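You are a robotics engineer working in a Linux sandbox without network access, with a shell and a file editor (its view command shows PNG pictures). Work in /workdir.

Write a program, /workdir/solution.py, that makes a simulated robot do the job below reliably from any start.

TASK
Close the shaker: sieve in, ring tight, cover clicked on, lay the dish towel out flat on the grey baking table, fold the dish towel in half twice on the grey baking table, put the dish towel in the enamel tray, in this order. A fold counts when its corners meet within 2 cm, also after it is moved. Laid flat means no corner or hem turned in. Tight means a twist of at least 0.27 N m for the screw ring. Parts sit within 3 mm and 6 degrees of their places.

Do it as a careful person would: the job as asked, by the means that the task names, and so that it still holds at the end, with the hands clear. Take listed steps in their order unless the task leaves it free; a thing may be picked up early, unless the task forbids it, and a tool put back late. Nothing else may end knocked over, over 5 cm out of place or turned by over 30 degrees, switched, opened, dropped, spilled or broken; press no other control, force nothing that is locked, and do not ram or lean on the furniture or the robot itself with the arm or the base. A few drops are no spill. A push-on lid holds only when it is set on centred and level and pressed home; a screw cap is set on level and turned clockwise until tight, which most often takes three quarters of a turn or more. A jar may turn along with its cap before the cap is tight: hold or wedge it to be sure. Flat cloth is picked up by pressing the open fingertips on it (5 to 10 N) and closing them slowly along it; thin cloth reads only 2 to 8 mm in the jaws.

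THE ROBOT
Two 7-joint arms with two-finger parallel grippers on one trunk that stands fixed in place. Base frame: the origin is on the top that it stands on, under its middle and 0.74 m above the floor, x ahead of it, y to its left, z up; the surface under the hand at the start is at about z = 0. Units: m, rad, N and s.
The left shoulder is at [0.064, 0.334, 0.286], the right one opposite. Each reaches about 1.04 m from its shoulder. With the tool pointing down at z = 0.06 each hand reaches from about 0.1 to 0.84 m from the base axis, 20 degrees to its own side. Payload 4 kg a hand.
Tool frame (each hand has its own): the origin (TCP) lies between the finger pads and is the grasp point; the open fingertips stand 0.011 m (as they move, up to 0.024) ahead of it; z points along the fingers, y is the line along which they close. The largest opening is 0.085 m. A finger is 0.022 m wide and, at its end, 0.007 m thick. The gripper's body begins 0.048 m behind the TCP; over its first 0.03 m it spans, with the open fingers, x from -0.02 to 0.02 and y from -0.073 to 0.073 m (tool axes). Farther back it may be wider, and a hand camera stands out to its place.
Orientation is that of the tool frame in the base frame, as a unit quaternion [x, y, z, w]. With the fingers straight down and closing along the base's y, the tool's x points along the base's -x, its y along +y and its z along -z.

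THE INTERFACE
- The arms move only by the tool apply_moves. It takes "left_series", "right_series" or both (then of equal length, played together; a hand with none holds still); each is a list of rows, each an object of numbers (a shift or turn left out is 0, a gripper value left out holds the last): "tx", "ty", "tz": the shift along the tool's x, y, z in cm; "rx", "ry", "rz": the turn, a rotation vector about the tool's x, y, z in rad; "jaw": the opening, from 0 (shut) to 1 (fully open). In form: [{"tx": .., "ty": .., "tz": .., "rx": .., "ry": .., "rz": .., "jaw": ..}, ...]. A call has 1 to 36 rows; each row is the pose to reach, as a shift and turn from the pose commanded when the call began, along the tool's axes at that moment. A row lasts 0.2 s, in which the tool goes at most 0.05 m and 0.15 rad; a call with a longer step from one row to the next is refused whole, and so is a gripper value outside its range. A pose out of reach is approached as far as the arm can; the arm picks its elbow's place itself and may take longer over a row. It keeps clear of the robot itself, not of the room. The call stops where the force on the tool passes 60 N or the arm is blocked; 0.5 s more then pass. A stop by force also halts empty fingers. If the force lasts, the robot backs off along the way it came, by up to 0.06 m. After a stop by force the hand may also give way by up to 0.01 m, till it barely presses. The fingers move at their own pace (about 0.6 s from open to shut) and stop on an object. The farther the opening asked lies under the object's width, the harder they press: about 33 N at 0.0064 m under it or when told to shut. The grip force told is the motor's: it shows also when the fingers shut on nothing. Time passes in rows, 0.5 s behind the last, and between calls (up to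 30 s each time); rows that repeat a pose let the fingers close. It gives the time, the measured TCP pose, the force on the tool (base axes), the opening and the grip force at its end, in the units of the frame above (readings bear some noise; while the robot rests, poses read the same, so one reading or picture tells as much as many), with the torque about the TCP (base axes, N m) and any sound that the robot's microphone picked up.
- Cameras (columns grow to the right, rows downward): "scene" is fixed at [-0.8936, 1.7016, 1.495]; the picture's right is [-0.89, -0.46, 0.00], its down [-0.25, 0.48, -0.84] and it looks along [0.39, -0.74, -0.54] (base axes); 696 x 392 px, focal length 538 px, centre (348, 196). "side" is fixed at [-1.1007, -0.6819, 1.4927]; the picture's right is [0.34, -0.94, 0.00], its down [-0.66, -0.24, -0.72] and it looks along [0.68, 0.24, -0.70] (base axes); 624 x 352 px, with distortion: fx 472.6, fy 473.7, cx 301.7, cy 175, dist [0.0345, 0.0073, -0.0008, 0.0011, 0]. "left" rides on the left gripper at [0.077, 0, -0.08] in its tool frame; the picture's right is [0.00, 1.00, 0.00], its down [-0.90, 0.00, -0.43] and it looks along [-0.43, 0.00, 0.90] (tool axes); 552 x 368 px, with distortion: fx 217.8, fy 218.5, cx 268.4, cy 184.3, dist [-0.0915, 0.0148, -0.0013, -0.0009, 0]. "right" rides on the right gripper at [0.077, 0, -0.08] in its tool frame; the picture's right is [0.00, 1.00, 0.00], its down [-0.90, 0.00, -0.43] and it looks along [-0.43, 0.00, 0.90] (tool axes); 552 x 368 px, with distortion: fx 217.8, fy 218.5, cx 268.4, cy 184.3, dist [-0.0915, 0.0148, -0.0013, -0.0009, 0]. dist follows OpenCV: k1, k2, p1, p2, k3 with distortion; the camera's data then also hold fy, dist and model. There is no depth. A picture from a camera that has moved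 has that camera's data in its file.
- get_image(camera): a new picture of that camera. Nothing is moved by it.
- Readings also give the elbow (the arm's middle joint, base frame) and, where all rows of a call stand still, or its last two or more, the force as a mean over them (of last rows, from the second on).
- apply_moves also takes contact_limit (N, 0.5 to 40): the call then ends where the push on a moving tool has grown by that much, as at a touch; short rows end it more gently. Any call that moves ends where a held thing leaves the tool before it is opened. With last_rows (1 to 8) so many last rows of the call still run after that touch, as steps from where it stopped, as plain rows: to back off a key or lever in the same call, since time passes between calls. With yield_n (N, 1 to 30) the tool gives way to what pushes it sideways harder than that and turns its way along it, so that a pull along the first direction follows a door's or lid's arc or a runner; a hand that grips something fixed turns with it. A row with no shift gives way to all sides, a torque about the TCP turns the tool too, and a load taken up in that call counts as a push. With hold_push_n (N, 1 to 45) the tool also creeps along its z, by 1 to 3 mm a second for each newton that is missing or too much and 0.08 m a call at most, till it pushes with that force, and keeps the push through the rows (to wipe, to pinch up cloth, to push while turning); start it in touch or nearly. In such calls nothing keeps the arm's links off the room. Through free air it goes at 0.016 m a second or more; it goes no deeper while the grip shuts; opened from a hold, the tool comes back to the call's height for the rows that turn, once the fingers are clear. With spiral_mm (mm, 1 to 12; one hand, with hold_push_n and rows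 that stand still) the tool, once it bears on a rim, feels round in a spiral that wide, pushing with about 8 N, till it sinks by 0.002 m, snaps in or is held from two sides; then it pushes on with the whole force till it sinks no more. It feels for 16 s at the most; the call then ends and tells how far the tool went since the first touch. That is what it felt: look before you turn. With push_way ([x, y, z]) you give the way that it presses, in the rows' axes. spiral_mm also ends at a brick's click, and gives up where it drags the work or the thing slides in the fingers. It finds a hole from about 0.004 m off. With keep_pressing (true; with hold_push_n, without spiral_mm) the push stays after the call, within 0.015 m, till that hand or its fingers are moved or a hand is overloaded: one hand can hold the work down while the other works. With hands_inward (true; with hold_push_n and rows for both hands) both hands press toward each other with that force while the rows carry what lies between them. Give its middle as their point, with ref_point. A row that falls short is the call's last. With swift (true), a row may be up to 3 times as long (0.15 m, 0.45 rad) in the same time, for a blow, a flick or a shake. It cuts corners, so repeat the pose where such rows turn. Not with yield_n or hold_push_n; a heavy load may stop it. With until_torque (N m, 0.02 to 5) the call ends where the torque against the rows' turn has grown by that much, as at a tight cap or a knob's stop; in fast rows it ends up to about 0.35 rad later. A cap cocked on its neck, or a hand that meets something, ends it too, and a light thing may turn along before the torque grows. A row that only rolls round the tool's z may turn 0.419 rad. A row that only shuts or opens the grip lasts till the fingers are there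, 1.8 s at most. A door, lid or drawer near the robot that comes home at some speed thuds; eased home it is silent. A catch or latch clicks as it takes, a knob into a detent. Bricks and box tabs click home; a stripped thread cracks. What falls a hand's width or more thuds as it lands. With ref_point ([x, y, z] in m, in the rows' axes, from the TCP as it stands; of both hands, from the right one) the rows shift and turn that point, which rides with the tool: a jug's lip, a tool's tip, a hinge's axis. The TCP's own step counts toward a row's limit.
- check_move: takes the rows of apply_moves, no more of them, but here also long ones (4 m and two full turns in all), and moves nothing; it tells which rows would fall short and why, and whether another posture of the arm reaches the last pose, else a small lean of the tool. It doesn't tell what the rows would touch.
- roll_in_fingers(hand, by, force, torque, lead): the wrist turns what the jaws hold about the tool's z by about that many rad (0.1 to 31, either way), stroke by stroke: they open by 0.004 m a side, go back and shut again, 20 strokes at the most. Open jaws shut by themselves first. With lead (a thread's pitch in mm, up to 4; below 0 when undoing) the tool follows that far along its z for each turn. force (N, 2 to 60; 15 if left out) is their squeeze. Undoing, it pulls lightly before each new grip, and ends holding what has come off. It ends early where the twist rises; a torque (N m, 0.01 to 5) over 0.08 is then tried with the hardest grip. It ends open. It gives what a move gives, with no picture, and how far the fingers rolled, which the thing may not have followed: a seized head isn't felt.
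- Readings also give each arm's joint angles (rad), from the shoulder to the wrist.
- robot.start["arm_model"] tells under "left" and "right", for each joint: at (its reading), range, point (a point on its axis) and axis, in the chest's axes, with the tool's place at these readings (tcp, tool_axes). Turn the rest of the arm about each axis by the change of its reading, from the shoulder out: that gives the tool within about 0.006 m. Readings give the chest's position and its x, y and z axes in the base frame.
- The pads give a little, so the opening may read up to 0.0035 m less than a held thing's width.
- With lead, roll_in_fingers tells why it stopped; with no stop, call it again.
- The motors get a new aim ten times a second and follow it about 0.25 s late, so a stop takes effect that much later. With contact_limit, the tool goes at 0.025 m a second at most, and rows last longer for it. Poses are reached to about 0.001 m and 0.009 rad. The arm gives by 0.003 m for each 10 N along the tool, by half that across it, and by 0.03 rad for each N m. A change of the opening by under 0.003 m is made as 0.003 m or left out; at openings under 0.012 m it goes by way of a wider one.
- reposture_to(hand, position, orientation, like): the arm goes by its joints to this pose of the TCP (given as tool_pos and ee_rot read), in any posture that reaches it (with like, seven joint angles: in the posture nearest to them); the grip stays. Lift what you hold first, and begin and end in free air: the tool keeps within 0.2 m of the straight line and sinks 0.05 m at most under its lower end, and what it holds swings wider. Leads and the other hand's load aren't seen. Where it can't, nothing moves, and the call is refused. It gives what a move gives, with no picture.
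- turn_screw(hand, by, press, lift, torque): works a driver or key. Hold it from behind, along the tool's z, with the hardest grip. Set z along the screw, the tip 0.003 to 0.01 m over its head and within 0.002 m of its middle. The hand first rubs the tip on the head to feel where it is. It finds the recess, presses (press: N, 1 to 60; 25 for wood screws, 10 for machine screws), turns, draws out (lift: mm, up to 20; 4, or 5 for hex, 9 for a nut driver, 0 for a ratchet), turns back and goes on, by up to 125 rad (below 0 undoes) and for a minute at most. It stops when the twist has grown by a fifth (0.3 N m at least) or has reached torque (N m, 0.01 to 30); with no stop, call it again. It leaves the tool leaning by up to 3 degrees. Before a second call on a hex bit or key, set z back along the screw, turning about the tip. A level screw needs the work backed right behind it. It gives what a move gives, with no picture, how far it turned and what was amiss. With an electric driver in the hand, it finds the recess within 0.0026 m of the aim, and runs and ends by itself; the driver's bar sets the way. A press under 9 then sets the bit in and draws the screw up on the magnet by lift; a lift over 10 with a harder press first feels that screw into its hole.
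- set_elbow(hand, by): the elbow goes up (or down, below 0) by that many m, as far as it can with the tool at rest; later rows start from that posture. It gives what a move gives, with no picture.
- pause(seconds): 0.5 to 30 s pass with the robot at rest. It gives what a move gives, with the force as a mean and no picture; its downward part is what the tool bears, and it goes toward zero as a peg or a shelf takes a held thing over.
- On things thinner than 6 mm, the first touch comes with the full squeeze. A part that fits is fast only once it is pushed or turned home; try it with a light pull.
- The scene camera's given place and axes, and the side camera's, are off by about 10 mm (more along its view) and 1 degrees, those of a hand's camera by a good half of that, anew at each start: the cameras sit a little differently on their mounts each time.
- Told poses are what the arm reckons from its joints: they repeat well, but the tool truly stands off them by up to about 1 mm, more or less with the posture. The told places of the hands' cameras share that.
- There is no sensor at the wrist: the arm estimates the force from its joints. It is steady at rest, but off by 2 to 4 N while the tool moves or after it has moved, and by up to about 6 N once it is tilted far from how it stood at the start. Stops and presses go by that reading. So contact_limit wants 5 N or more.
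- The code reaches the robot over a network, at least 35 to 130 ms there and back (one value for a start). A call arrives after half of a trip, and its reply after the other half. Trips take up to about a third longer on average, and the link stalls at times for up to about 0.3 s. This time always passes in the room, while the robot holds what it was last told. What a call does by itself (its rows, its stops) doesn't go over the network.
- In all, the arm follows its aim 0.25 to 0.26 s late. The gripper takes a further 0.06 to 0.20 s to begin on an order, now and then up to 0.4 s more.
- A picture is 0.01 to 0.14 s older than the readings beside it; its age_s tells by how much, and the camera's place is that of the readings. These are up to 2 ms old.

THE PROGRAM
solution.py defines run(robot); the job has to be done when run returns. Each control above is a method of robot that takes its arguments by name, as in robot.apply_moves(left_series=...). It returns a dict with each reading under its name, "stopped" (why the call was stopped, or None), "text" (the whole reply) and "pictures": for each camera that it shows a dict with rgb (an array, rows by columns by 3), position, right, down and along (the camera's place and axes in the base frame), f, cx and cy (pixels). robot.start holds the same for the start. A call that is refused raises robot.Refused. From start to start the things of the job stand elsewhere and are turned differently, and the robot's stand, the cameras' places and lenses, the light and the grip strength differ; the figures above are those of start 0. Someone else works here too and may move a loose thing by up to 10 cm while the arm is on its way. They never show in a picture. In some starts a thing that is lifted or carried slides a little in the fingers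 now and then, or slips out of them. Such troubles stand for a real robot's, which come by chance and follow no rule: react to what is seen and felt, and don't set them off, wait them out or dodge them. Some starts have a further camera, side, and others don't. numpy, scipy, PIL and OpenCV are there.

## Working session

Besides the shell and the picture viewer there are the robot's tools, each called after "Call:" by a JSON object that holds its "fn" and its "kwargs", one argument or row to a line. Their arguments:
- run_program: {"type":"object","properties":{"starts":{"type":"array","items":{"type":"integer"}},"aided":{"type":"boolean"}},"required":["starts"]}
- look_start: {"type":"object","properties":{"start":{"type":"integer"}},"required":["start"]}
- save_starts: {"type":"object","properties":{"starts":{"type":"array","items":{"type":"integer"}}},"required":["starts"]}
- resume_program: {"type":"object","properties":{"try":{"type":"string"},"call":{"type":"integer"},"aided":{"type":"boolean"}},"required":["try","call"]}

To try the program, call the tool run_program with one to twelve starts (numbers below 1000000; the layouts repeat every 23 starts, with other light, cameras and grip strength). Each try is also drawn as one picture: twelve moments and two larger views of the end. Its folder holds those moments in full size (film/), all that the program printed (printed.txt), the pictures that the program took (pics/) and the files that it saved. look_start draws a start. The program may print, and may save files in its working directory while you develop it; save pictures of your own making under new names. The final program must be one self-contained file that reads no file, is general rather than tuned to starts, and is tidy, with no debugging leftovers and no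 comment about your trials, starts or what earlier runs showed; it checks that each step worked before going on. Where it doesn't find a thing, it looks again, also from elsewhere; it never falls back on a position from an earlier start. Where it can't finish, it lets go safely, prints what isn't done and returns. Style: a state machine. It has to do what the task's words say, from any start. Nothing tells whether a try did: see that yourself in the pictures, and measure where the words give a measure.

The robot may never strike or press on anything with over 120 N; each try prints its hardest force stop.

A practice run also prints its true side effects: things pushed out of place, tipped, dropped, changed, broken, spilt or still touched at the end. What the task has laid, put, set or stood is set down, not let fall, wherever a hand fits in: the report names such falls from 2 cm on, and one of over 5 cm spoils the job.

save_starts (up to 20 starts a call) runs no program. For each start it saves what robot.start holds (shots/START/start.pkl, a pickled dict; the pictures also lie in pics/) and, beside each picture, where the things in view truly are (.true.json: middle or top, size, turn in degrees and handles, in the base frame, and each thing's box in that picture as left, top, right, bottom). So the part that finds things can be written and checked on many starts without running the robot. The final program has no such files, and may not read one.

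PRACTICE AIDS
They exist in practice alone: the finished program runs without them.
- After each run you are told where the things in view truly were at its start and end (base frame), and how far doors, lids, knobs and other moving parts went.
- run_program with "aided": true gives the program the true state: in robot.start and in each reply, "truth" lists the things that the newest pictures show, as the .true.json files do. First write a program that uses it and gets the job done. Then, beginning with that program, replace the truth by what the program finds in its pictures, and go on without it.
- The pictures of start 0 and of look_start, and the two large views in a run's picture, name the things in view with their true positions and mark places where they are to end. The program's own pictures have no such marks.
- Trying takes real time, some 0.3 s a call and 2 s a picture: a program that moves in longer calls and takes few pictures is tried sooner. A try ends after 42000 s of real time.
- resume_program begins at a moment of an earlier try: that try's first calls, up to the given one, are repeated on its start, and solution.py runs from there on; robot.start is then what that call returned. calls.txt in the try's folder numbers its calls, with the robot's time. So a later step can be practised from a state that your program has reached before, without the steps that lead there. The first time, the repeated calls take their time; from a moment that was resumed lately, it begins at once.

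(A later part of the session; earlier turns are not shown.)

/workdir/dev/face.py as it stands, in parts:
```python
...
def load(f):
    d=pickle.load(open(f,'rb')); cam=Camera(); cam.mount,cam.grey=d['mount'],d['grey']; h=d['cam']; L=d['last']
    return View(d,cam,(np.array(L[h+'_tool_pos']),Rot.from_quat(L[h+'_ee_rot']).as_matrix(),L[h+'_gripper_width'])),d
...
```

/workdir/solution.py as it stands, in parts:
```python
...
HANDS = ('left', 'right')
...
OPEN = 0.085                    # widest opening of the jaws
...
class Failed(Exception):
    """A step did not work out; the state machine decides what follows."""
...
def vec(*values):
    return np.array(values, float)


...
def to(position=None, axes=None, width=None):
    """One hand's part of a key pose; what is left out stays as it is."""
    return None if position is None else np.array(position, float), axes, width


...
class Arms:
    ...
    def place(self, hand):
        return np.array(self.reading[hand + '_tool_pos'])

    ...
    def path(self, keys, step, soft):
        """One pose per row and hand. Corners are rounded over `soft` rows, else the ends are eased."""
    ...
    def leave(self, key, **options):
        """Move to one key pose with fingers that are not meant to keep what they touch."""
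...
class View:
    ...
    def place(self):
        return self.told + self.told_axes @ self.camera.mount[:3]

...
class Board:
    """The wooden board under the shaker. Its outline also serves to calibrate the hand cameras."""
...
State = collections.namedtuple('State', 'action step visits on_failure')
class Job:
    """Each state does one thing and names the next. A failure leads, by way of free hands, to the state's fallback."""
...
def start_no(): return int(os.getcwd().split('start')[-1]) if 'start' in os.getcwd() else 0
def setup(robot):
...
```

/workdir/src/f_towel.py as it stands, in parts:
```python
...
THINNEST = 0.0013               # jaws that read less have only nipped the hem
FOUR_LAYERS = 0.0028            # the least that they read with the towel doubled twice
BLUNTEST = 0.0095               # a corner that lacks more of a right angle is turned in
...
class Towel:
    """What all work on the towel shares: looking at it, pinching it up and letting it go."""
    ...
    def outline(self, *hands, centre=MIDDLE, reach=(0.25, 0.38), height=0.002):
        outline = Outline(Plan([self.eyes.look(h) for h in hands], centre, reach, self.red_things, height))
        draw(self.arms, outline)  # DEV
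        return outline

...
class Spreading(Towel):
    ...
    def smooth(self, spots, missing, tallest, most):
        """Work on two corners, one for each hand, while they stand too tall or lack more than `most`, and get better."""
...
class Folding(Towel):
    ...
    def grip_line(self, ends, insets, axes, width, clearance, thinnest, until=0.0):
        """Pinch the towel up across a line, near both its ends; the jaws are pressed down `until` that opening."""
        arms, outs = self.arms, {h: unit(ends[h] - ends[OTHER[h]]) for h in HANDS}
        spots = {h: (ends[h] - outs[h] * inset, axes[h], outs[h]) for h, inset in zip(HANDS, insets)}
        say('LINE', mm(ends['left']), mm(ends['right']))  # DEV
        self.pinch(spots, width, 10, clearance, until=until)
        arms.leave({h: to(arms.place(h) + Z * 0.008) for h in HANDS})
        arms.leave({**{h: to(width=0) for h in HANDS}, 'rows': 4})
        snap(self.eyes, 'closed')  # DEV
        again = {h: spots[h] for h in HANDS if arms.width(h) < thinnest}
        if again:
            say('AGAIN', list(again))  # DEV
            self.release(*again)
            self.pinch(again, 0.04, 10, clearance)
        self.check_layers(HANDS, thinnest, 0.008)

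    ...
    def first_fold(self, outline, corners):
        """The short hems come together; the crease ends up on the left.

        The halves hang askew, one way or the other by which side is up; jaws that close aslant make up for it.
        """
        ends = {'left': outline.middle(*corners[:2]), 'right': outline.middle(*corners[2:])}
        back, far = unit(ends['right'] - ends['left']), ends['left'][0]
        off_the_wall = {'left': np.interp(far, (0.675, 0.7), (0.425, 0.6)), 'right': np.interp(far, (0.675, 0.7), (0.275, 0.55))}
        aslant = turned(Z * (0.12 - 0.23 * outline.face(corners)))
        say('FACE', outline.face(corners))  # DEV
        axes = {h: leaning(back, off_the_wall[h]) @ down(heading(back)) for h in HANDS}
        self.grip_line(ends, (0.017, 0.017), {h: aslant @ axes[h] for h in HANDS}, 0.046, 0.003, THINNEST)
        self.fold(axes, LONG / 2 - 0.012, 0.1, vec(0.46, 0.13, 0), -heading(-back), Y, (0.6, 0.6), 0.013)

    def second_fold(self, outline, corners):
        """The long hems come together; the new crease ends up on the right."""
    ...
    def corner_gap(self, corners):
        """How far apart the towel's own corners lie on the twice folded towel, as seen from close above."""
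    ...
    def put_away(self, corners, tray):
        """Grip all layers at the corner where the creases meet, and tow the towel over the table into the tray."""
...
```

View /tmp/m.png

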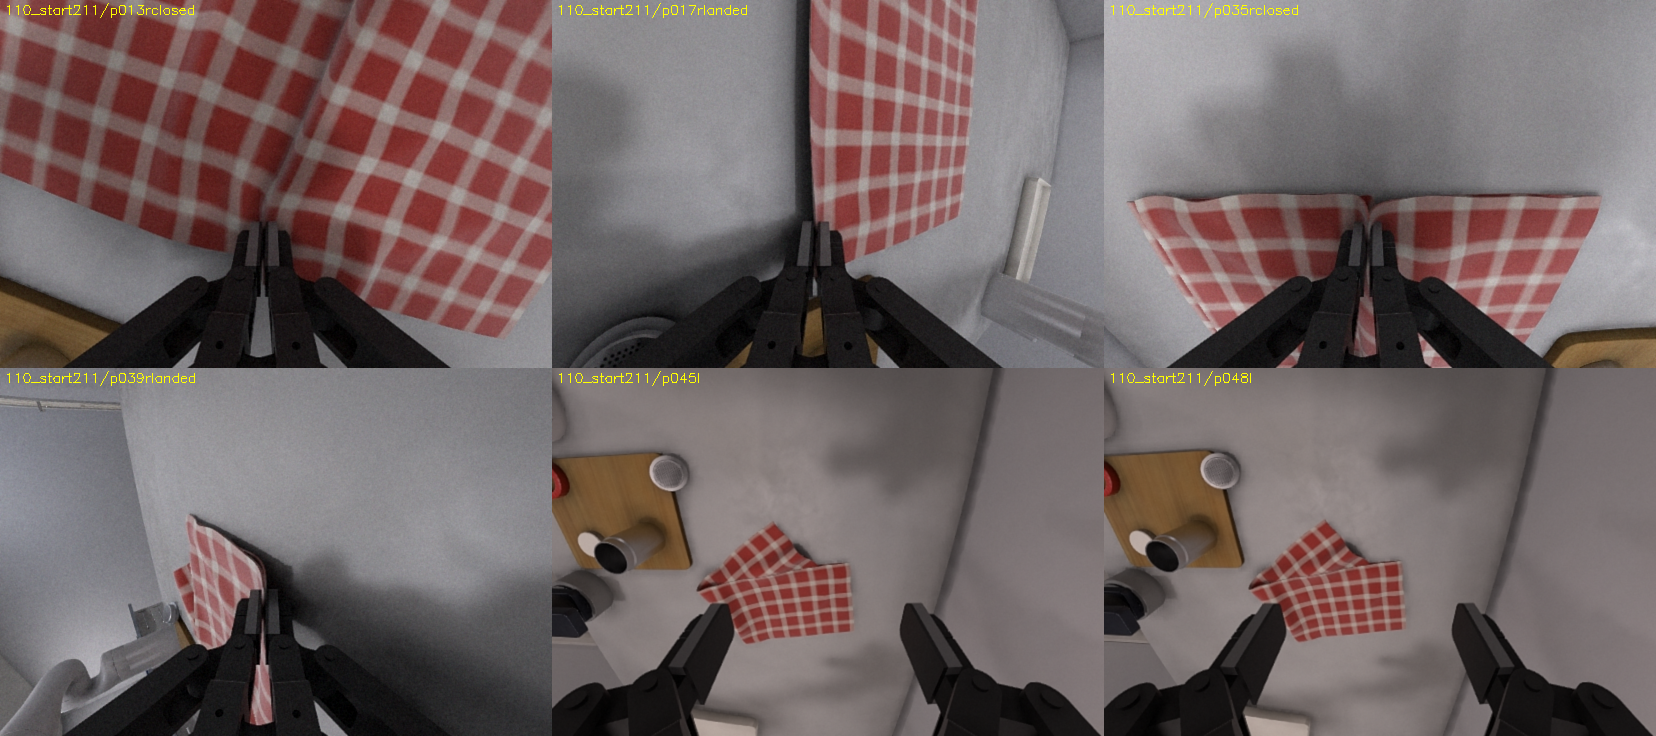

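```bash
cd /workdir; awk '/STATE second fold/{f=1} f' runs/110*/log.txt | grep -E "^[0-9]+ apply" | sed -n 3,9p | cut -c1-190; for d in runs/101_start20[1268] runs/101_start21[01] runs/101_start205 runs/10[56]* runs/08[7-9]* runs/09[0-4]*; do echo $d $(awk '/CENTRED/{f=1} f' $d/log.txt | grep -B1 -E "^GAPS (shut|closed|apex)" | grep -oE " r \[[^]]*\] F\[[^]]*\] w[0-9.]+ g[0-9]+" | sed -E 's/ r \[[^,]*,[^,]*, ([0-9.]+)\] F\[[^]]*\]/z\1/' | head -3); done
```

```text
27 apply t=252.8(1) l [0.4488, 0.1226, 0.0861] F[-1.4, 1.0, -0.1] w0.0519 g0 r [0.4474, -0.0765, 0.0852] F[-0.3, 0.7, -0.6] w0.0519 g0
28 apply t=253.8(3) l [0.4484, 0.124, 0.0239] F[-0.6, 0.4, 0.8] w0.0519 g0 r [0.4481, -0.0758, 0.0254] F[-2.0, -0.3, -0.9] w0.0519 g0
29 apply t=256.9(25) l [0.4504, 0.1211, 0.0261] F[-0.5, -0.5, 9.7] w0.0220 g1 r [0.4501, -0.0743, 0.027] F[-1.0, 0.9, 10.8] w0.0203 g1
32 apply t=257.9(6) l [0.4486, 0.1227, 0.0281] F[0.4, 0.3, 1.2] w0.0215 g0 r [0.4482, -0.0761, 0.0291] F[-1.4, 1.6, -0.4] w0.0200 g0
33 apply t=264.6(59) l [0.4504, 0.1223, 0.0322] F[0.5, 1.8, 7.3] w0.0035 g35 r [0.4482, -0.0761, 0.0295] F[-1.3, 1.6, -0.7] w0.0029 g8
36 apply t=269.9(51) l [0.3115, 0.1795, 0.2019] F[1.8, -0.7, 1.0] w0.0029 g35 r [0.5106, 0.1977, 0.2042] F[-0.3, 0.2, -1.8] w0.0029 g9
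38 apply t=273.3(38) l [0.3419, -0.1153, 0.0303] F[0.5, 1.4, 7.6] w0.0032 g35 r [0.5404, -0.1005, 0.0243] F[0.6, 0.4, 0.5] w0.0029 g9
runs/101_start201 z0.0258 w0.0211 g1 z0.0293 w0.0037 g13 z0.2037 w0.0030 g10
runs/101_start202 z0.026 w0.0229 g2 z0.0286 w0.0036 g5 z0.2025 w0.0032 g5
runs/101_start206 z0.0266 w0.0225 g1 z0.0299 w0.0035 g41 z0.2035 w0.0035 g42
runs/101_start208 z0.0269 w0.0212 g1 z0.0351 w0.0036 g36 z0.2048 w0.0036 g37
runs/101_start210 z0.0259 w0.0220 g3 z0.0275 w0.0028 g5 z0.0258 w0.0021 g31
runs/101_start211 z0.0264 w0.0220 g3 z0.0293 w0.0023 g36 z0.0264 w0.0017 g35
runs/101_start205 z0.026 w0.0221 g1 z0.0276 w0.0023 g9
runs/105_start211 z0.0274 w0.0043 g9 z0.0339 w0.0041 g8 z0.205 w0.0041 g9
runs/106_start211 z0.027 w0.0072 g8 z0.0281 w0.0023 g35
runs/087_start4
runs/088_start4
runs/089_start4 z0.0267 w0.0051 g5 z0.2032 w0.0048 g5
runs/090_start4 z0.0262 w0.0259 g1 z0.0335 w0.0040 g35 z0.2036 w0.0040 g35
runs/091_start4 z0.0266 w0.0208 g2 z0.0286 w0.0035 g36 z0.2031 w0.0040 g35
runs/092_start4 z0.0265 w0.0216 g1 z0.0338 w0.0035 g35 z0.2038 w0.0032 g35
runs/093_start4
runs/094_start4 z0.0262 w0.0203 g1 z0.0341 w0.0035 g35 z0.1956 w0.0032 g35
```

```bash
cd /workdir; for d in runs/101_start208 runs/101_start206 runs/092_start4 runs/110_start211; do echo $d; awk '/CENTRED/{f=1} f' $d/log.txt | grep -m1 -B3 -A6 -E "^GAPS shut" | grep -v GAPS | sed -E 's/\[[-0-9.]+, [-0-9.]+, ([-0-9.]+)\] F\[[-0-9.]+, [-0-9.]+, /z\1 F/g' | cut -c1-220; done
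```

```text
runs/101_start208
313 apply t=528.7(2) l z0.085 F3.6] w0.0524 g0 r z0.0859 F1.5] w0.0524 g0
314 apply t=529.8(8) l z0.0255 F2.7] w0.0524 g0 r z0.024 F2.5] w0.0524 g0
315 apply t=532.6(45) l z0.0256 F11.5] w0.0224 g1 r z0.0269 F9.8] w0.0212 g1
318 apply t=533.9(16) l z0.0286 F0.4] w0.0220 g0 r z0.0298 F1.3] w0.0208 g0
    | stopped in row 1 (left hand): the held thing left the tool; the commanded pose is now the measured one
319 apply t=534.7(15) l z0.0335 F0.1] w0.0220 g0 r z0.0353 F1.4] w0.0208 g0
320 apply t=536.8(50) l z0.0334 F0.1] w0.0032 g36 r z0.0351 F1.3] w0.0036 g36
323 apply t=542.2(68) l z0.2051 F-0.1] w0.0032 g37 r z0.2048 F1.0] w0.0036 g37
runs/101_start206
328 apply t=554.2(1) l z0.0849 F1.3] w0.0520 g0 r z0.0854 F-0.5] w0.0525 g0
329 apply t=555.3(3) l z0.0252 F1.1] w0.0520 g0 r z0.0251 F-2.0] w0.0525 g0
330 apply t=557.8(21) l z0.0263 F11.3] w0.0208 g1 r z0.0266 F9.6] w0.0225 g1
333 apply t=558.7(7) l z0.0293 F0.5] w0.0208 g0 r z0.0279 F-0.6] w0.0220 g0
334 apply t=561.5(23) l z0.0294 F0.5] w0.0035 g42 r z0.0299 F4.2] w0.0035 g41
337 apply t=566.7(52) l z0.2044 F0.2] w0.0040 g42 r z0.2035 F-0.2] w0.0035 g42
339 apply t=569.9(32) l z0.0277 F0.2] w0.0040 g42 r z0.0258 F1.1] w0.0032 g42
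runs/092_start4
8 apply t=576.5(5) l z0.0852 F1.5] w0.0520 g0 r z0.0853 F0.7] w0.0525 g0
9 apply t=577.6(8) l z0.0251 F1.9] w0.0520 g0 r z0.0249 F0.8] w0.0525 g0
10 apply t=580.0(49) l z0.0256 F9.7] w0.0216 g1 r z0.0265 F12.0] w0.0216 g1
13 apply t=581.3(16) l z0.0279 F-1.1] w0.0211 g0 r z0.0278 F1.2] w0.0211 g0
    | stopped in row 1 (left hand): the held thing left the tool; the commanded pose is now the measured one
14 apply t=582.1(6) l z0.0321 F-1.5] w0.0211 g0 r z0.0338 F0.2] w0.0208 g0
15 apply t=584.3(17) l z0.0321 F-1.5] w0.0035 g36 r z0.0338 F0.5] w0.0035 g35
18 apply t=589.6(63) l z0.2059 F1.5] w0.0032 g35 r z0.2038 F0.1] w0.0032 g35
runs/110_start211
27 apply t=252.8(1) l z0.0861 F-0.1] w0.0519 g0 r z0.0852 F-0.6] w0.0519 g0
28 apply t=253.8(3) l z0.0239 F0.8] w0.0519 g0 r z0.0254 F-0.9] w0.0519 g0
29 apply t=256.9(25) l z0.0261 F9.7] w0.0220 g1 r z0.027 F10.8] w0.0203 g1
32 apply t=257.9(6) l z0.0281 F1.2] w0.0215 g0 r z0.0291 F-0.4] w0.0200 g0
33 apply t=264.6(59) l z0.0322 F7.3] w0.0035 g35 r z0.0295 F-0.7] w0.0029 g8
36 apply t=269.9(51) l z0.2019 F1.0] w0.0029 g35 r z0.2042 F-1.8] w0.0029 g9
38 apply t=273.3(38) l z0.0303 F7.6] w0.0032 g35 r z0.0243 F0.5] w0.0029 g9
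```

```bash
cd /workdir; python3 - <<'EOF'
def sub(f,a,b):
    s=open(f).read(); assert s.count(a)==1,(f,a,s.count(a)); open(f,'w').write(s.replace(a,b))
F='src/f_towel.py'
sub(F,"""        arms.leave({h: to(arms.place(h) + Z * 0.008) for h in HANDS})
""","""        clear_of_cloth = {h: to(arms.place(h) + Z * 0.008) for h in HANDS}
        for _ in range(2):              # the first move mostly takes the push off
            arms.leave(clear_of_cloth)
""")
sub(F,"FOUR_LAYERS = 0.0028 ","FOUR_LAYERS = 0.0031 ")
sub(F,"(0.12 - 0.23 * outline.face(corners))","(0.075 - 0.205 * outline.face(corners))")
EOF
cat > dev/t.py <<'EOF'
class V:
    inset=(0.02,0.03)[start_no()%2]; gap=1
def run(robot):
    job=setup(robot); job.until=560
    def away():
        if job.arms.reading['time']<290: raise Failed('once more')
        return job.put_away()
    job.states['put away']=State(away,6,8,'inspect')
    job.run('turn to towel')
EOF
python3 dev/build.py dev/t.py; cat > dev/dry.py <<'EOF'
import sys,glob,pickle,numpy as np,os,random
os.makedirs('/tmp/dry',exist_ok=True); os.chdir('/tmp/dry'); sys.path.insert(0,'/workdir')
import solution as S
from solution import *
class Fake:
    class Refused(Exception): pass
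    def __init__(s):
        s.start=pickle.load(open('/workdir/shots/0/start.pkl','rb')); s.r={k:v for k,v in s.start.items() if k not in('pictures',)}; s.r['text']=''; s.r['stopped']=None
        for h in HANDS: s.r[h+'_tool_pos']=Towel.SURVEY[h][0].tolist(); s.r[h+'_ee_rot']=Rot.from_matrix(Towel.SURVEY[h][1]).as_quat().tolist()
    def apply_moves(s,**k):
        s.r=dict(s.r)
        for h in HANDS:
            rows=k.get(h+'_series')
            if rows:
                R=Rot.from_quat(s.r[h+'_ee_rot']); w=rows[-1]
                s.r[h+'_tool_pos']=(np.array(s.r[h+'_tool_pos'])+R.apply([w['tx'],w['ty'],w['tz']])/100).tolist(); s.r[h+'_ee_rot']=(R*Rot.from_rotvec([w['rx'],w['ry'],w['rz']])).as_quat().tolist()
                for w in rows:
                    if 'jaw' in w: s.r[h+'_gripper_width']=max(w['jaw']*OPEN,random.choice([0.0012,0.0017,0.002,0.0035,0.0035]))
        s.r['time']+=1; return s.r
    def get_image(s,camera): return {'pictures':{camera:pickle.load(open('/workdir/runs/110_start211/p002l.pkl','rb'))},'text':''}
S.keep=lambda *a,**k:None
job=Job(Fake()); job.spreading,job.folding=[k(job.arms,job.eyes,Board(vec(0.135,0.16,0,0.1,0.125)),[]) for k in (Spreading,Folding)]
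job.corners=np.array([[.67,-.245,0],[.67,.245,0],[.333,.245,0],[.333,-.245,0]])
class O:
    def bluntness(s,c): return np.random.rand(4)*0.035
    def middle(s,a,b): return (a+b)/2
    def face(s,c): return random.choice([-1,1])
job.outline=O()
real=S.cloth_near
def fake(view,corner,out,solids):
    a,b=np.mgrid[-0.06:0.03:0.002,-0.06:0.06:0.002]; m=(np.abs(b)<-a-random.choice([0,0,0,0.02]))&(a<-random.choice([0,0,0.005,0.012,0.02])); return a[m],b[m]
S.cloth_near=fake
for i in range(25):
    t=job.arms.reading['time']; job.smooth(); print(job.flaws.astype(int),job.arms.reading['time']-t,end='; ')
job.folding.centred=lambda e,a,w:e
for i in range(6):
  for f in (job.first_fold,lambda:job.folding.second_fold(job.outline,np.array([[.28,-.1,0],[.62,-.1,0],[.62,.14,0],[.28,.14,0]])),lambda:job.folding.corner_gap(np.array([[.33,-.11,0],[.57,-.09,0],[.56,.08,0],[.31,.05,0]]))):
    try: print(f(),end=' ')
    except Failed as e: print(e,end='; ')
EOF
python3 dev/dry.py
```

```text
[0 0 0 0] 57.0; [0 1 1 0] 41.0; [1 0 0 1] 45.0; [1 1 0 0] 30.0; [1 1 1 1] 49.0; [1 0 0 1] 42.0; [1 1 0 1] 41.0; [1 0 1 0] 68.0; [1 0 0 1] 44.0; [1 0 1 1] 53.0; [1 1 0 1] 43.0; [0 1 0 1] 36.0; [1 1 0 1] 49.0; [1 0 1 0] 33.0; [0 1 1 0] 68.0; [1 0 0 0] 34.0; [0 0 0 1] 29.0; [1 0 0 0] 25.0; [0 0 1 1] 37.0; [1 1 0 0] 34.0; [1 0 1 1] 55.0; [1 1 0 1] 45.0; [1 0 1 1] 29.0; [1 1 0 1] 56.0; [1 0 1 0] 74.0; inspect half None 0.0 inspect half None 0.0 inspect half the fingers did not get the right layers; 0.008 inspect half the fingers did not get the right layers; 0.001999999999999995 inspect half the fingers did not get the right layers; 0.008 inspect half None 0.008 /workdir/solution.py:1652: RuntimeWarning: invalid value encountered in scalar divide
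  height = (reach - own_reach) / (slants[0] - slants[1])
/workdir/solution.py:2087: RuntimeWarning: invalid value encountered in cast
  def mm(v): return np.round(np.array(v)*1000).astype(int).tolist()
```

Call:
{"fn": "run_program", "kwargs": {
  "starts": [200,201,202,203,204,205,206,207,208,209,210,211],
  "aided": true
}}

```text
start 200: the program ran to its end; ended at 596 s after 391 calls; force stops 0; side effects: none; picture: runs/111_start200/film.png
truly, at the start (base frame, m): sieve top middle [0.13, 0.218, 0.022], turned 110.0 degrees; screw ring middle [0.012, 0.205, 0.019], turned -106.0 degrees; dust cover middle [0.262, 0.214, 0.016], turned 15.0 degrees; dish towel middle [0.158, -0.199, 0.024], its own corners [[0.228, -0.318, 0.001], [0.122, -0.197, 0.001], [0.014, -0.17, 0.001], [0.248, -0.248, 0.044]], 18% lying open; grey baking table top [0.33, -0.23, 0.0], turned 90.0 degrees; towel tray top [0.158, -0.66, 0.004], turned -68.0 degrees; shaker can middle [0.195, 0.125, 0.055], turned -90.0 degrees
truly, at the end (base frame, m): sieve top middle [0.13, 0.218, 0.022], turned 110.0 degrees; screw ring middle [0.012, 0.205, 0.019], turned -106.0 degrees; dust cover middle [0.262, 0.214, 0.016], turned 15.0 degrees; dish towel middle [0.53, 0.045, 0.002], its own corners [[0.686, -0.212, 0.004], [0.694, 0.262, 0.001], [0.373, 0.295, 0.002], [0.367, -0.179, 0.015]], 97% lying open; grey baking table top [0.33, -0.23, 0.0], turned 90.0 degrees; towel tray top [0.158, -0.66, 0.004], turned -68.0 degrees; shaker can middle [0.195, 0.125, 0.055], turned -90.0 degrees; small drying board middle [0.135, 0.16, 0.006], turned -90.0 degrees; pink mailer back wall middle [0.418, -0.21, -0.356], turned to -0.0 degrees (shut 90.0, open 0.0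)
truly, parts that move: pink mailer front wall turns from 90 (shut) to 0 (open) degrees: 0 at the start, 0 to 0 on the way, 0 at the end; pink mailer back wall turns from 90 (shut) to 0 (open) degrees: -0 at the start, -0 to -0 on the way, -0 at the end; pink mailer left front ear turns from 90 (shut) to 0 (open) degrees: -0 at the start, -0 to -0 on the way, -0 at the end; pink mailer lid turns from 90 (shut) to 0 (open) degrees: -0 at the start, -0 to -0 on the way, -0 at the end; pink mailer left lid wing turns from 90 (shut) to 0 (open) degrees: 0 at the start, 0 to 0 on the way, 0 at the end; pink mailer left back ear turns from 90 (shut) to 0 (open) degrees: 0 at the start, 0 to 0 on the way, 0 at the end; pink mailer tuck flap turns from 90 (shut) to 0 (open) degrees: -0 at the start, -0 to -0 on the way, -0 at the end; pink mailer left inner wall turns from 90 (shut) to 0 (open) degrees: 0 at the start, 0 to 0 on the way, 0 at the end
untangle: the left hand would come too near the furniture
second fold: the fingers did not get the right layers
inspect half: the corners do not meet
smooth: the towel's corner is not in view

start 201: the program ran to its end; ended at 566 s after 328 calls; force stops 0; side effects: none; picture: runs/111_start201/film.png
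truly, at the start (base frame, m): sieve top middle [0.241, 0.22, 0.022], turned 167.0 degrees; screw ring middle [0.113, 0.213, 0.02], turned -166.0 degrees; dust cover middle [0.096, 0.129, 0.019], turned 103.0 degrees; dish towel middle [0.151, -0.221, 0.029], its own corners [[0.255, -0.288, 0.001], [0.116, -0.236, 0.001], [0.011, -0.237, 0.001], [0.252, -0.252, 0.048]], 16% lying open; grey baking table top [0.33, -0.23, 0.0], turned 90.0 degrees; towel tray top [0.176, -0.661, 0.004], turned -65.0 degrees; enamel tray middle [0.176, -0.661, 0.014], turned -65.0 degrees
truly, at the end (base frame, m): sieve top middle [0.241, 0.22, 0.022], turned 166.0 degrees; screw ring middle [0.113, 0.213, 0.02], turned -166.0 degrees; dust cover middle [0.096, 0.129, 0.019], turned 103.0 degrees; dish towel middle [0.557, -0.014, 0.003], its own corners [[0.47, -0.226, 0.016], [0.347, 0.172, 0.001], [0.583, 0.252, 0.013], [0.636, -0.218, 0.001]], 74% lying open; grey baking table top [0.33, -0.23, 0.0], turned 90.0 degrees; towel tray top [0.176, -0.661, 0.004], turned -65.0 degrees; shaker can middle [0.195, 0.125, 0.055], turned -90.0 degrees; small drying board middle [0.135, 0.16, 0.006], turned -90.0 degrees
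truly, parts that move: pink mailer front wall turns from 90 (shut) to 0 (open) degrees: 0 at the start, 0 to 0 on the way, 0 at the end; pink mailer back wall turns from 90 (shut) to 0 (open) degrees: -0 at the start, -0 to -0 on the way, -0 at the end; pink mailer left front ear turns from 90 (shut) to 0 (open) degrees: -0 at the start, -0 to -0 on the way, -0 at the end; pink mailer left outer wall turns from 90 (shut) to 0 (open) degrees: 0 at the start, 0 to 0 on the way, 0 at the end; pink mailer left back ear turns from 90 (shut) to 0 (open) degrees: 0 at the start, 0 to 0 on the way, 0 at the end; pink mailer lid turns from 90 (shut) to 0 (open) degrees: -0 at the start, -0 to -0 on the way, -0 at the end; pink mailer left lid wing turns from 90 (shut) to 0 (open) degrees: 0 at the start, 0 to 0 on the way, 0 at the end; pink mailer left inner wall turns from 90 (shut) to 0 (open) degrees: 0 at the start, 0 to 0 on the way, 0 at the end
inspect quarter: the corners do not meet
spread: the fingers did not get the right layers

start 202: the program ran to its end; ended at 619 s after 367 calls; force stops 0; side effects: none; picture: runs/111_start202/film.png
truly, at the start (base frame, m): sieve top middle [0.242, 0.208, 0.022], turned -134.0 degrees; screw ring middle [0.008, 0.197, 0.018], turned 20.0 degrees; dust cover middle [0.1, 0.191, 0.019], turned 166.0 degrees; dish towel middle [0.236, -0.25, 0.028], its own corners [[0.321, -0.333, 0.001], [0.207, -0.238, 0.001], [0.109, -0.24, 0.001], [0.331, -0.29, 0.032]], 14% lying open; grey baking table top [0.33, -0.23, 0.0], turned 90.0 degrees; towel tray top [0.133, -0.56, 0.004], turned -91.0 degrees; enamel tray middle [0.133, -0.56, 0.014], turned -91.0 degrees
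truly, at the end (base frame, m): sieve top middle [0.242, 0.208, 0.022], turned -134.0 degrees; screw ring middle [0.008, 0.197, 0.018], turned 20.0 degrees; dust cover middle [0.1, 0.191, 0.019], turned 166.0 degrees; dish towel middle [0.129, -0.553, 0.008], its own corners [[0.219, -0.463, 0.024], [0.213, -0.443, 0.009], [0.242, -0.465, 0.013], [0.25, -0.47, 0.016]], 27% lying open; grey baking table top [0.33, -0.23, 0.0], turned 90.0 degrees; towel tray top [0.133, -0.56, 0.004], turned -91.0 degrees; enamel tray middle [0.133, -0.56, 0.014], turned -91.0 degrees; shaker can middle [0.195, 0.125, 0.055], turned -90.0 degrees; small drying board middle [0.135, 0.16, 0.006], turned -90.0 degrees
truly, parts that move: pink mailer right front ear turns from 90 (shut) to 0 (open) degrees: -0 at the start, -0 to -0 on the way, -0 at the end; pink mailer front wall turns from 90 (shut) to 0 (open) degrees: 0 at the start, 0 to 0 on the way, 0 at the end; pink mailer left front ear turns from 90 (shut) to 0 (open) degrees: -0 at the start, -0 to -0 on the way, -0 at the end
inspect quarter: the corners do not meet
Done: sieve in, ring tight, cover clicked on, towel laid flat, first fold, second fold, towel in the tray

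start 203: the program ran to its end; ended at 14 s after 12 calls; force stops 0; side effects: none; picture: runs/111_start203/film.png
truly, at the start (base frame, m): sieve top middle [0.217, 0.224, 0.022], turned -157.0 degrees; screw ring middle [0.032, 0.219, 0.02], turned 65.0 degrees; dust cover middle [0.122, 0.115, 0.019], turned -5.0 degrees; dish towel middle [0.122, -0.193, 0.03], its own corners [[0.192, -0.29, 0.001], [0.091, -0.173, 0.001], [-0.004, -0.155, 0.001], [0.176, -0.261, 0.035]], 14% lying open; grey baking table top [0.33, -0.23, 0.0], turned 90.0 degrees; towel tray top [0.115, -0.653, 0.004], turned -89.0 degrees; shaker can middle [0.195, 0.125, 0.055], turned -90.0 degrees
truly, at the end (base frame, m): sieve top middle [0.217, 0.224, 0.022], turned -157.0 degrees; screw ring middle [0.032, 0.219, 0.02], turned 65.0 degrees; dust cover middle [0.122, 0.115, 0.019], turned -5.0 degrees; dish towel middle [0.122, -0.193, 0.03], its own corners [[0.192, -0.29, 0.001], [0.091, -0.173, 0.001], [-0.004, -0.155, 0.001], [0.176, -0.261, 0.035]], 14% lying open; grey baking table top [0.33, -0.23, 0.0], turned 90.0 degrees; towel tray top [0.115, -0.653, 0.004], turned -89.0 degrees; shaker can middle [0.195, 0.125, 0.055], turned -90.0 degrees
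turn to towel: reposture_to was refused: it found no way there; nothing moved
turn to towel: reposture_to was refused: it found no way there; nothing moved
turn to towel: reposture_to was refused: it found no way there; nothing moved
Not done: towel laid flat, first fold, second fold, towel in the tray

start 204: the program ran to its end; ended at 629 s after 387 calls; force stops 0; side effects: none; picture: runs/111_start204/film.png
truly, at the start (base frame, m): sieve top middle [0.19, 0.212, 0.022], turned -90.0 degrees; screw ring middle [0.034, 0.197, 0.02], turned 20.0 degrees; dust cover middle [0.263, 0.199, 0.016], turned 64.0 degrees; dish towel middle [0.23, -0.211, 0.029], its own corners [[0.331, -0.274, 0.001], [0.193, -0.222, 0.001], [0.074, -0.234, 0.001], [0.334, -0.224, 0.05]], 16% lying open; grey baking table top [0.33, -0.23, 0.0], turned 90.0 degrees
truly, at the end (base frame, m): sieve top middle [0.19, 0.212, 0.022], turned -90.0 degrees; screw ring middle [0.034, 0.197, 0.02], turned 20.0 degrees; dust cover middle [0.263, 0.199, 0.016], turned 64.0 degrees; dish towel middle [0.531, -0.014, 0.003], its own corners [[0.586, -0.304, 0.012], [0.352, 0.098, 0.02], [0.607, 0.288, 0.016], [0.381, -0.129, 0.001]], 59% lying open; grey baking table top [0.33, -0.23, 0.0], turned 90.0 degrees; shaker can middle [0.195, 0.125, 0.055], turned -90.0 degrees
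truly, parts that move: pink mailer back wall turns from 90 (shut) to 0 (open) degrees: -0 at the start, -0 to -0 on the way, -0 at the end; pink mailer right back ear turns from 90 (shut) to 0 (open) degrees: 0 at the start, 0 to 0 on the way, 0 at the end; pink mailer right outer wall turns from 90 (shut) to 0 (open) degrees: -0 at the start, -0 to -0 on the way, -0 at the end; pink mailer front wall turns from 90 (shut) to 0 (open) degrees: 0 at the start, 0 to 0 on the way, 0 at the end; pink mailer lid turns from 90 (shut) to 0 (open) degrees: -0 at the start, -0 to -0 on the way, -0 at the end; pink mailer left outer wall turns from 90 (shut) to 0 (open) degrees: 0 at the start, 0 to 0 on the way, 0 at the end; pink mailer right front ear turns from 90 (shut) to 0 (open) degrees: -0 at the start, -0 to -0 on the way, -0 at the end; pink mailer right lid wing turns from 90 (shut) to 0 (open) degrees: 0 at the start, 0 to 0 on the way, 0 at the end
second fold: the fingers did not get the right layers
inspect half: the corners do not meet
untangle: a pose was out of reach
letting go: a pose was out of reach
letting go: a pose was out of reach
letting go: a pose was out of reach

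start 205: the program ran to its end; ended at 436 s after 272 calls; force stops 0; side effects: none; picture: runs/111_start205/film.png
truly, at the start (base frame, m): sieve top middle [0.265, 0.21, 0.018], turned 12.0 degrees; screw ring middle [0.094, 0.227, 0.02], turned -133.0 degrees; dust cover middle [0.1, 0.054, 0.016], turned -85.0 degrees; dish towel middle [0.18, -0.188, 0.027], its own corners [[0.28, -0.267, 0.001], [0.147, -0.192, 0.001], [0.008, -0.181, 0.008], [0.27, -0.231, 0.032]], 16% lying open; grey baking table top [0.33, -0.23, 0.0], turned 90.0 degrees; towel tray top [0.182, -0.64, 0.004], turned -63.0 degrees; enamel tray middle [0.182, -0.64, 0.014], turned -63.0 degrees
truly, at the end (base frame, m): sieve top middle [0.265, 0.21, 0.018], turned 12.0 degrees; screw ring middle [0.094, 0.227, 0.02], turned -133.0 degrees; dust cover middle [0.1, 0.054, 0.016], turned -85.0 degrees; dish towel middle [0.159, -0.648, 0.009], its own corners [[0.215, -0.512, 0.005], [0.196, -0.513, 0.005], [0.193, -0.514, 0.012], [0.197, -0.518, 0.02]], 26% lying open; grey baking table top [0.33, -0.23, 0.0], turned 90.0 degrees; towel tray top [0.182, -0.64, 0.004], turned -63.0 degrees; enamel tray middle [0.182, -0.64, 0.014], turned -63.0 degrees; shaker can middle [0.195, 0.125, 0.055], turned -90.0 degrees; small drying board middle [0.135, 0.16, 0.006], turned -90.0 degrees
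truly, parts that move: pink mailer front wall turns from 90 (shut) to 0 (open) degrees: 0 at the start, 0 to 0 on the way, 0 at the end; pink mailer back wall turns from 90 (shut) to 0 (open) degrees: -0 at the start, -0 to -0 on the way, -0 at the end; pink mailer left front ear turns from 90 (shut) to 0 (open) degrees: -0 at the start, -0 to -0 on the way, -0 at the end; pink mailer left outer wall turns from 90 (shut) to 0 (open) degrees: 0 at the start, 0 to 0 on the way, 0 at the end; pink mailer left back ear turns from 90 (shut) to 0 (open) degrees: 0 at the start, 0 to 0 on the way, 0 at the end; pink mailer lid turns from 90 (shut) to 0 (open) degrees: -0 at the start, -0 to -0 on the way, -0 at the end; pink mailer left inner wall turns from 90 (shut) to 0 (open) degrees: 0 at the start, 0 to 0 on the way, 0 at the end; pink mailer left lid wing turns from 90 (shut) to 0 (open) degrees: 0 at the start, 0 to 0 on the way, 0 at the end
Done: sieve in, ring tight, cover clicked on, towel laid flat, first fold, second fold, towel in the tray

start 206: the program ran to its end; ended at 433 s after 261 calls; force stops 0; side effects: none; picture: runs/111_start206/film.png
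truly, at the start (base frame, m): sieve top middle [0.19, 0.212, 0.022], turned -90.0 degrees; screw ring middle [0.006, 0.206, 0.017], turned -66.0 degrees; dust cover middle [0.117, 0.101, 0.019], turned 173.0 degrees; dish towel middle [0.222, -0.136, 0.025], its own corners [[0.293, -0.248, 0.001], [0.181, -0.148, 0.001], [0.095, -0.137, 0.011], [0.311, -0.154, 0.047]], 19% lying open; grey baking table top [0.33, -0.23, 0.0], turned 90.0 degrees; towel tray top [0.166, -0.661, 0.004], turned -89.0 degrees; enamel tray middle [0.166, -0.661, 0.014], turned -89.0 degrees; shaker can middle [0.195, 0.125, 0.055], turned -90.0 degrees
truly, at the end (base frame, m): sieve top middle [0.19, 0.212, 0.022], turned -90.0 degrees; screw ring middle [0.006, 0.206, 0.017], turned -66.0 degrees; dust cover middle [0.117, 0.101, 0.019], turned 173.0 degrees; dish towel middle [0.173, -0.672, 0.008], its own corners [[0.296, -0.612, 0.015], [0.297, -0.597, 0.021], [0.295, -0.597, 0.007], [0.301, -0.609, 0.006]], 27% lying open; grey baking table top [0.33, -0.23, 0.0], turned 90.0 degrees; towel tray top [0.166, -0.661, 0.004], turned -89.0 degrees; enamel tray middle [0.166, -0.661, 0.014], turned -89.0 degrees; shaker can middle [0.195, 0.125, 0.055], turned -90.0 degrees; small drying board middle [0.135, 0.16, 0.006], turned -90.0 degrees
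truly, parts that move: pink mailer lid turns from 90 (shut) to 0 (open) degrees: -0 at the start, -0 to -0 on the way, -0 at the end; pink mailer tuck flap turns from 90 (shut) to 0 (open) degrees: -0 at the start, -0 to -0 on the way, -0 at the end
Done: sieve in, ring tight, cover clicked on, towel laid flat, first fold, second fold, towel in the tray

start 207: the program ran to its end; ended at 575 s after 363 calls; force stops 0; side effects: none; picture: runs/111_start207/film.png
truly, at the start (base frame, m): sieve top middle [0.218, 0.227, 0.022], turned -108.0 degrees; screw ring middle [0.04, 0.197, 0.02], turned 28.0 degrees; dust cover middle [0.08, 0.115, 0.019], turned -90.0 degrees; dish towel middle [0.241, -0.214, 0.027], its own corners [[0.339, -0.291, 0.001], [0.202, -0.223, 0.001], [0.114, -0.237, 0.003], [0.339, -0.244, 0.043]], 16% lying open; grey baking table top [0.33, -0.23, 0.0], turned 90.0 degrees; towel tray top [0.156, -0.574, 0.004], turned -103.0 degrees; enamel tray middle [0.156, -0.574, 0.014], turned -103.0 degrees
truly, at the end (base frame, m): sieve top middle [0.218, 0.227, 0.022], turned -108.0 degrees; screw ring middle [0.04, 0.197, 0.02], turned 28.0 degrees; dust cover middle [0.08, 0.115, 0.019], turned -90.0 degrees; dish towel middle [0.496, 0.003, 0.001], its own corners [[0.332, -0.237, 0.001], [0.335, 0.245, 0.001], [0.663, 0.243, 0.001], [0.659, -0.232, 0.014]], 98% lying open; grey baking table top [0.33, -0.23, 0.0], turned 90.0 degrees; towel tray top [0.156, -0.574, 0.004], turned -103.0 degrees; pink mailer tuck flap middle [0.617, -0.21, -0.356], turned to -0.0 degrees (shut 90.0, open 0.0)
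truly, parts that move: pink mailer right outer wall turns from 90 (shut) to 0 (open) degrees: -0 at the start, -0 to -0 on the way, -0 at the end; pink mailer right back ear turns from 90 (shut) to 0 (open) degrees: 0 at the start, 0 to 0 on the way, 0 at the end; pink mailer back wall turns from 90 (shut) to 0 (open) degrees: -0 at the start, -0 to -0 on the way, -0 at the end; pink mailer right front ear turns from 90 (shut) to 0 (open) degrees: -0 at the start, -0 to -0 on the way, -0 at the end; pink mailer front wall turns from 90 (shut) to 0 (open) degrees: 0 at the start, 0 to 0 on the way, 0 at the end; pink mailer right inner wall turns from 90 (shut) to 0 (open) degrees: 0 at the start, 0 to 0 on the way, 0 at the end; pink mailer right lid wing turns from 90 (shut) to 0 (open) degrees: 0 at the start, 0 to 0 on the way, 0 at the end; pink mailer lid turns from 90 (shut) to 0 (open) degrees: -0 at the start, -0 to -0 on the way, -0 at the end
untangle: stopped in row 18 (left hand): the held thing left the tool; the commanded pose is now the measured one
inspect quarter: the corners do not meet
spread: the fingers did not get the right layers

start 208: the program ran to its end; ended at 567 s after 358 calls; force stops 0; side effects: none; picture: runs/111_start208/film.png
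truly, at the start (base frame, m): sieve top middle [0.254, 0.226, 0.022], turned 124.0 degrees; screw ring middle [0.042, 0.196, 0.02], turned 75.0 degrees; dust cover middle [0.105, 0.069, 0.019], turned 72.0 degrees; dish towel middle [0.198, -0.257, 0.027], its own corners [[0.27, -0.358, 0.001], [0.169, -0.237, 0.001], [0.075, -0.198, 0.001], [0.274, -0.304, 0.048]], 15% lying open; grey baking table top [0.33, -0.23, 0.0], turned 90.0 degrees; towel tray top [0.174, -0.555, 0.004], turned -91.0 degrees; enamel tray middle [0.174, -0.555, 0.014], turned -91.0 degrees; shaker can middle [0.195, 0.125, 0.055], turned -90.0 degrees
truly, at the end (base frame, m): sieve top middle [0.254, 0.226, 0.022], turned 124.0 degrees; screw ring middle [0.042, 0.196, 0.02], turned 75.0 degrees; dust cover middle [0.105, 0.069, 0.019], turned 72.0 degrees; dish towel middle [0.537, -0.004, 0.005], its own corners [[0.585, -0.286, 0.018], [0.394, 0.098, 0.012], [0.58, 0.297, 0.001], [0.374, -0.123, 0.001]], 49% lying open; grey baking table top [0.33, -0.23, 0.0], turned 90.0 degrees; towel tray top [0.174, -0.555, 0.004], turned -91.0 degrees; shaker can middle [0.195, 0.125, 0.055], turned -90.0 degrees; small drying board middle [0.135, 0.16, 0.006], turned -90.0 degrees
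truly, parts that move: pink mailer right outer wall turns from 90 (shut) to 0 (open) degrees: -0 at the start, -0 to -0 on the way, -0 at the end; pink mailer right front ear turns from 90 (shut) to 0 (open) degrees: -0 at the start, -0 to -0 on the way, -0 at the end; pink mailer right inner wall turns from 90 (shut) to 0 (open) degrees: 0 at the start, 0 to 0 on the way, 0 at the end; pink mailer front wall turns from 90 (shut) to 0 (open) degrees: 0 at the start, 0 to 0 on the way, 0 at the end; pink mailer back wall turns from 90 (shut) to 0 (open) degrees: -0 at the start, -0 to -0 on the way, -0 at the end; pink mailer lid turns from 90 (shut) to 0 (open) degrees: -0 at the start, -0 to -0 on the way, -0 at the end; pink mailer left inner wall turns from 90 (shut) to 0 (open) degrees: 0 at the start, 0 to 0 on the way, 0 at the end; pink mailer left back ear turns from 90 (shut) to 0 (open) degrees: 0 at the start, 0 to 0 on the way, 0 at the end
second fold: the fingers did not get the right layers
inspect half: the corners do not meet
spread: the fingers did not get the right layers

start 209: the program ran to its end; ended at 615 s after 391 calls; force stops 0; side effects: none; picture: runs/111_start209/film.png
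truly, at the start (base frame, m): sieve top middle [0.165, 0.235, 0.022], turned -178.0 degrees; screw ring middle [0.239, 0.202, 0.02], turned -97.0 degrees; dust cover middle [0.033, 0.177, 0.019], turned 113.0 degrees; dish towel middle [0.242, -0.225, 0.029], its own corners [[0.319, -0.31, 0.001], [0.211, -0.21, 0.001], [0.09, -0.17, 0.001], [0.323, -0.282, 0.038]], 16% lying open; grey baking table top [0.33, -0.23, 0.0], turned 90.0 degrees; towel tray top [0.171, -0.57, 0.004], turned -112.0 degrees; enamel tray middle [0.171, -0.57, 0.014], turned -112.0 degrees; shaker can middle [0.195, 0.125, 0.055], turned -90.0 degrees
truly, at the end (base frame, m): sieve top middle [0.165, 0.235, 0.022], turned -178.0 degrees; screw ring middle [0.239, 0.202, 0.02], turned -97.0 degrees; dust cover middle [0.033, 0.177, 0.019], turned 113.0 degrees; dish towel middle [0.169, -0.558, 0.008], its own corners [[0.286, -0.514, 0.018], [0.298, -0.495, 0.005], [0.316, -0.521, 0.005], [0.317, -0.541, 0.012]], 28% lying open; grey baking table top [0.33, -0.23, 0.0], turned 90.0 degrees; towel tray top [0.171, -0.57, 0.004], turned -112.0 degrees; enamel tray middle [0.171, -0.57, 0.014], turned -112.0 degrees; shaker can middle [0.195, 0.125, 0.055], turned -90.0 degrees; small drying board middle [0.135, 0.16, 0.006], turned -90.0 degrees
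truly, parts that move: pink mailer right outer wall turns from 90 (shut) to 0 (open) degrees: -0 at the start, -0 to -0 on the way, -0 at the end; pink mailer back wall turns from 90 (shut) to 0 (open) degrees: -0 at the start, -0 to -0 on the way, -0 at the end; pink mailer right back ear turns from 90 (shut) to 0 (open) degrees: 0 at the start, 0 to 0 on the way, 0 at the end; pink mailer front wall turns from 90 (shut) to 0 (open) degrees: 0 at the start, 0 to 0 on the way, 0 at the end; pink mailer right lid wing turns from 90 (shut) to 0 (open) degrees: 0 at the start, 0 to 0 on the way, 0 at the end; pink mailer lid turns from 90 (shut) to 0 (open) degrees: -0 at the start, -0 to -0 on the way, -0 at the end; pink mailer left back ear turns from 90 (shut) to 0 (open) degrees: 0 at the start, 0 to 0 on the way, 0 at the end; pink mailer left inner wall turns from 90 (shut) to 0 (open) degrees: 0 at the start, 0 to 0 on the way, 0 at the end
second fold: the fingers did not get the right layers
inspect half: the corners do not meet
Done: sieve in, ring tight, cover clicked on, towel laid flat, first fold, second fold, towel in the tray

start 210: the program ran to its end; ended at 406 s after 278 calls; force stops 0; side effects: none; picture: runs/111_start210/film.png
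truly, at the start (base frame, m): sieve top middle [0.226, 0.212, 0.022], turned 130.0 degrees; dust cover middle [0.112, 0.088, 0.019], turned 70.0 degrees; dish towel middle [0.156, -0.186, 0.025], its own corners [[0.227, -0.292, 0.001], [0.125, -0.169, 0.001], [0.03, -0.14, 0.003], [0.232, -0.243, 0.026]], 15% lying open; grey baking table top [0.33, -0.23, 0.0], turned 90.0 degrees
truly, at the end (base frame, m): sieve top middle [0.226, 0.212, 0.022], turned 130.0 degrees; dust cover middle [0.112, 0.088, 0.019], turned 70.0 degrees; dish towel middle [0.14, -0.609, 0.008], its own corners [[0.257, -0.537, 0.018], [0.255, -0.528, 0.021], [0.255, -0.53, 0.009], [0.267, -0.536, 0.009]], 27% lying open; grey baking table top [0.33, -0.23, 0.0], turned 90.0 degrees; towel tray top [0.129, -0.594, 0.004], turned -90.0 degrees; enamel tray middle [0.129, -0.594, 0.014], turned -90.0 degrees; shaker can middle [0.195, 0.125, 0.055], turned -90.0 degrees; small drying board middle [0.135, 0.16, 0.006], turned -90.0 degrees
spread: the fingers did not get the right layers
Done: sieve in, ring tight, cover clicked on, towel laid flat, first fold, second fold, towel in the tray

start 211: the program ran to its end; ended at 580 s after 349 calls; force stops 0; side effects: none; picture: runs/111_start211/film.png
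truly, at the start (base frame, m): sieve top middle [0.263, 0.229, 0.018], turned -85.0 degrees; screw ring middle [0.047, 0.229, 0.02], turned -90.0 degrees; dust cover middle [0.08, 0.115, 0.019], turned -90.0 degrees; dish towel middle [0.193, -0.237, 0.025], its own corners [[0.267, -0.345, 0.001], [0.157, -0.23, 0.001], [0.082, -0.209, 0.013], [0.257, -0.311, 0.041]], 16% lying open; grey baking table top [0.33, -0.23, 0.0], turned 90.0 degrees; towel tray top [0.133, -0.55, 0.004], turned -100.0 degrees; shaker can middle [0.195, 0.125, 0.055], turned -90.0 degrees
truly, at the end (base frame, m): sieve top middle [0.263, 0.229, 0.018], turned -85.0 degrees; screw ring middle [0.047, 0.229, 0.02], turned -90.0 degrees; dust cover middle [0.08, 0.115, 0.019], turned -90.0 degrees; dish towel middle [0.497, -0.001, 0.001], its own corners [[0.333, -0.246, 0.001], [0.331, 0.239, 0.012], [0.664, 0.24, 0.001], [0.661, -0.243, 0.001]], 99% lying open; grey baking table top [0.33, -0.23, 0.0], turned 90.0 degrees; towel tray top [0.133, -0.55, 0.004], turned -100.0 degrees; shaker can middle [0.195, 0.125, 0.055], turned -90.0 degrees; small drying board middle [0.135, 0.16, 0.006], turned -90.0 degrees; enamel tray middle [0.133, -0.55, 0.014], turned -100.0 degrees; pink mailer middle [0.315, -0.21, -0.356], turned -90.0 degrees; pink mailer right outer wall middle [0.315, -0.355, -0.356], turned to -0.0 degrees (shut 90.0, open 0.0); pink mailer front wall middle [0.212, -0.21, -0.356], turned to 0.0 degrees (shut 90.0, open 0.0)
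truly, parts that move: pink mailer right outer wall turns from 90 (shut) to 0 (open) degrees: -0 at the start, -0 to -0 on the way, -0 at the end; pink mailer right front ear turns from 90 (shut) to 0 (open) degrees: -0 at the start, -0 to -0 on the way, -0 at the end; pink mailer right inner wall turns from 90 (shut) to 0 (open) degrees: 0 at the start, 0 to 0 on the way, 0 at the end; pink mailer front wall turns from 90 (shut) to 0 (open) degrees: 0 at the start, 0 to 0 on the way, 0 at the end; pink mailer left inner wall turns from 90 (shut) to 0 (open) degrees: 0 at the start, 0 to 0 on the way, 0 at the end; pink mailer left outer wall turns from 90 (shut) to 0 (open) degrees: 0 at the start, 0 to 0 on the way, 0 at the end; pink mailer left front ear turns from 90 (shut) to 0 (open) degrees: -0 at the start, -0 to -0 on the way, -0 at the end
inspect quarter: the corners do not meet
```

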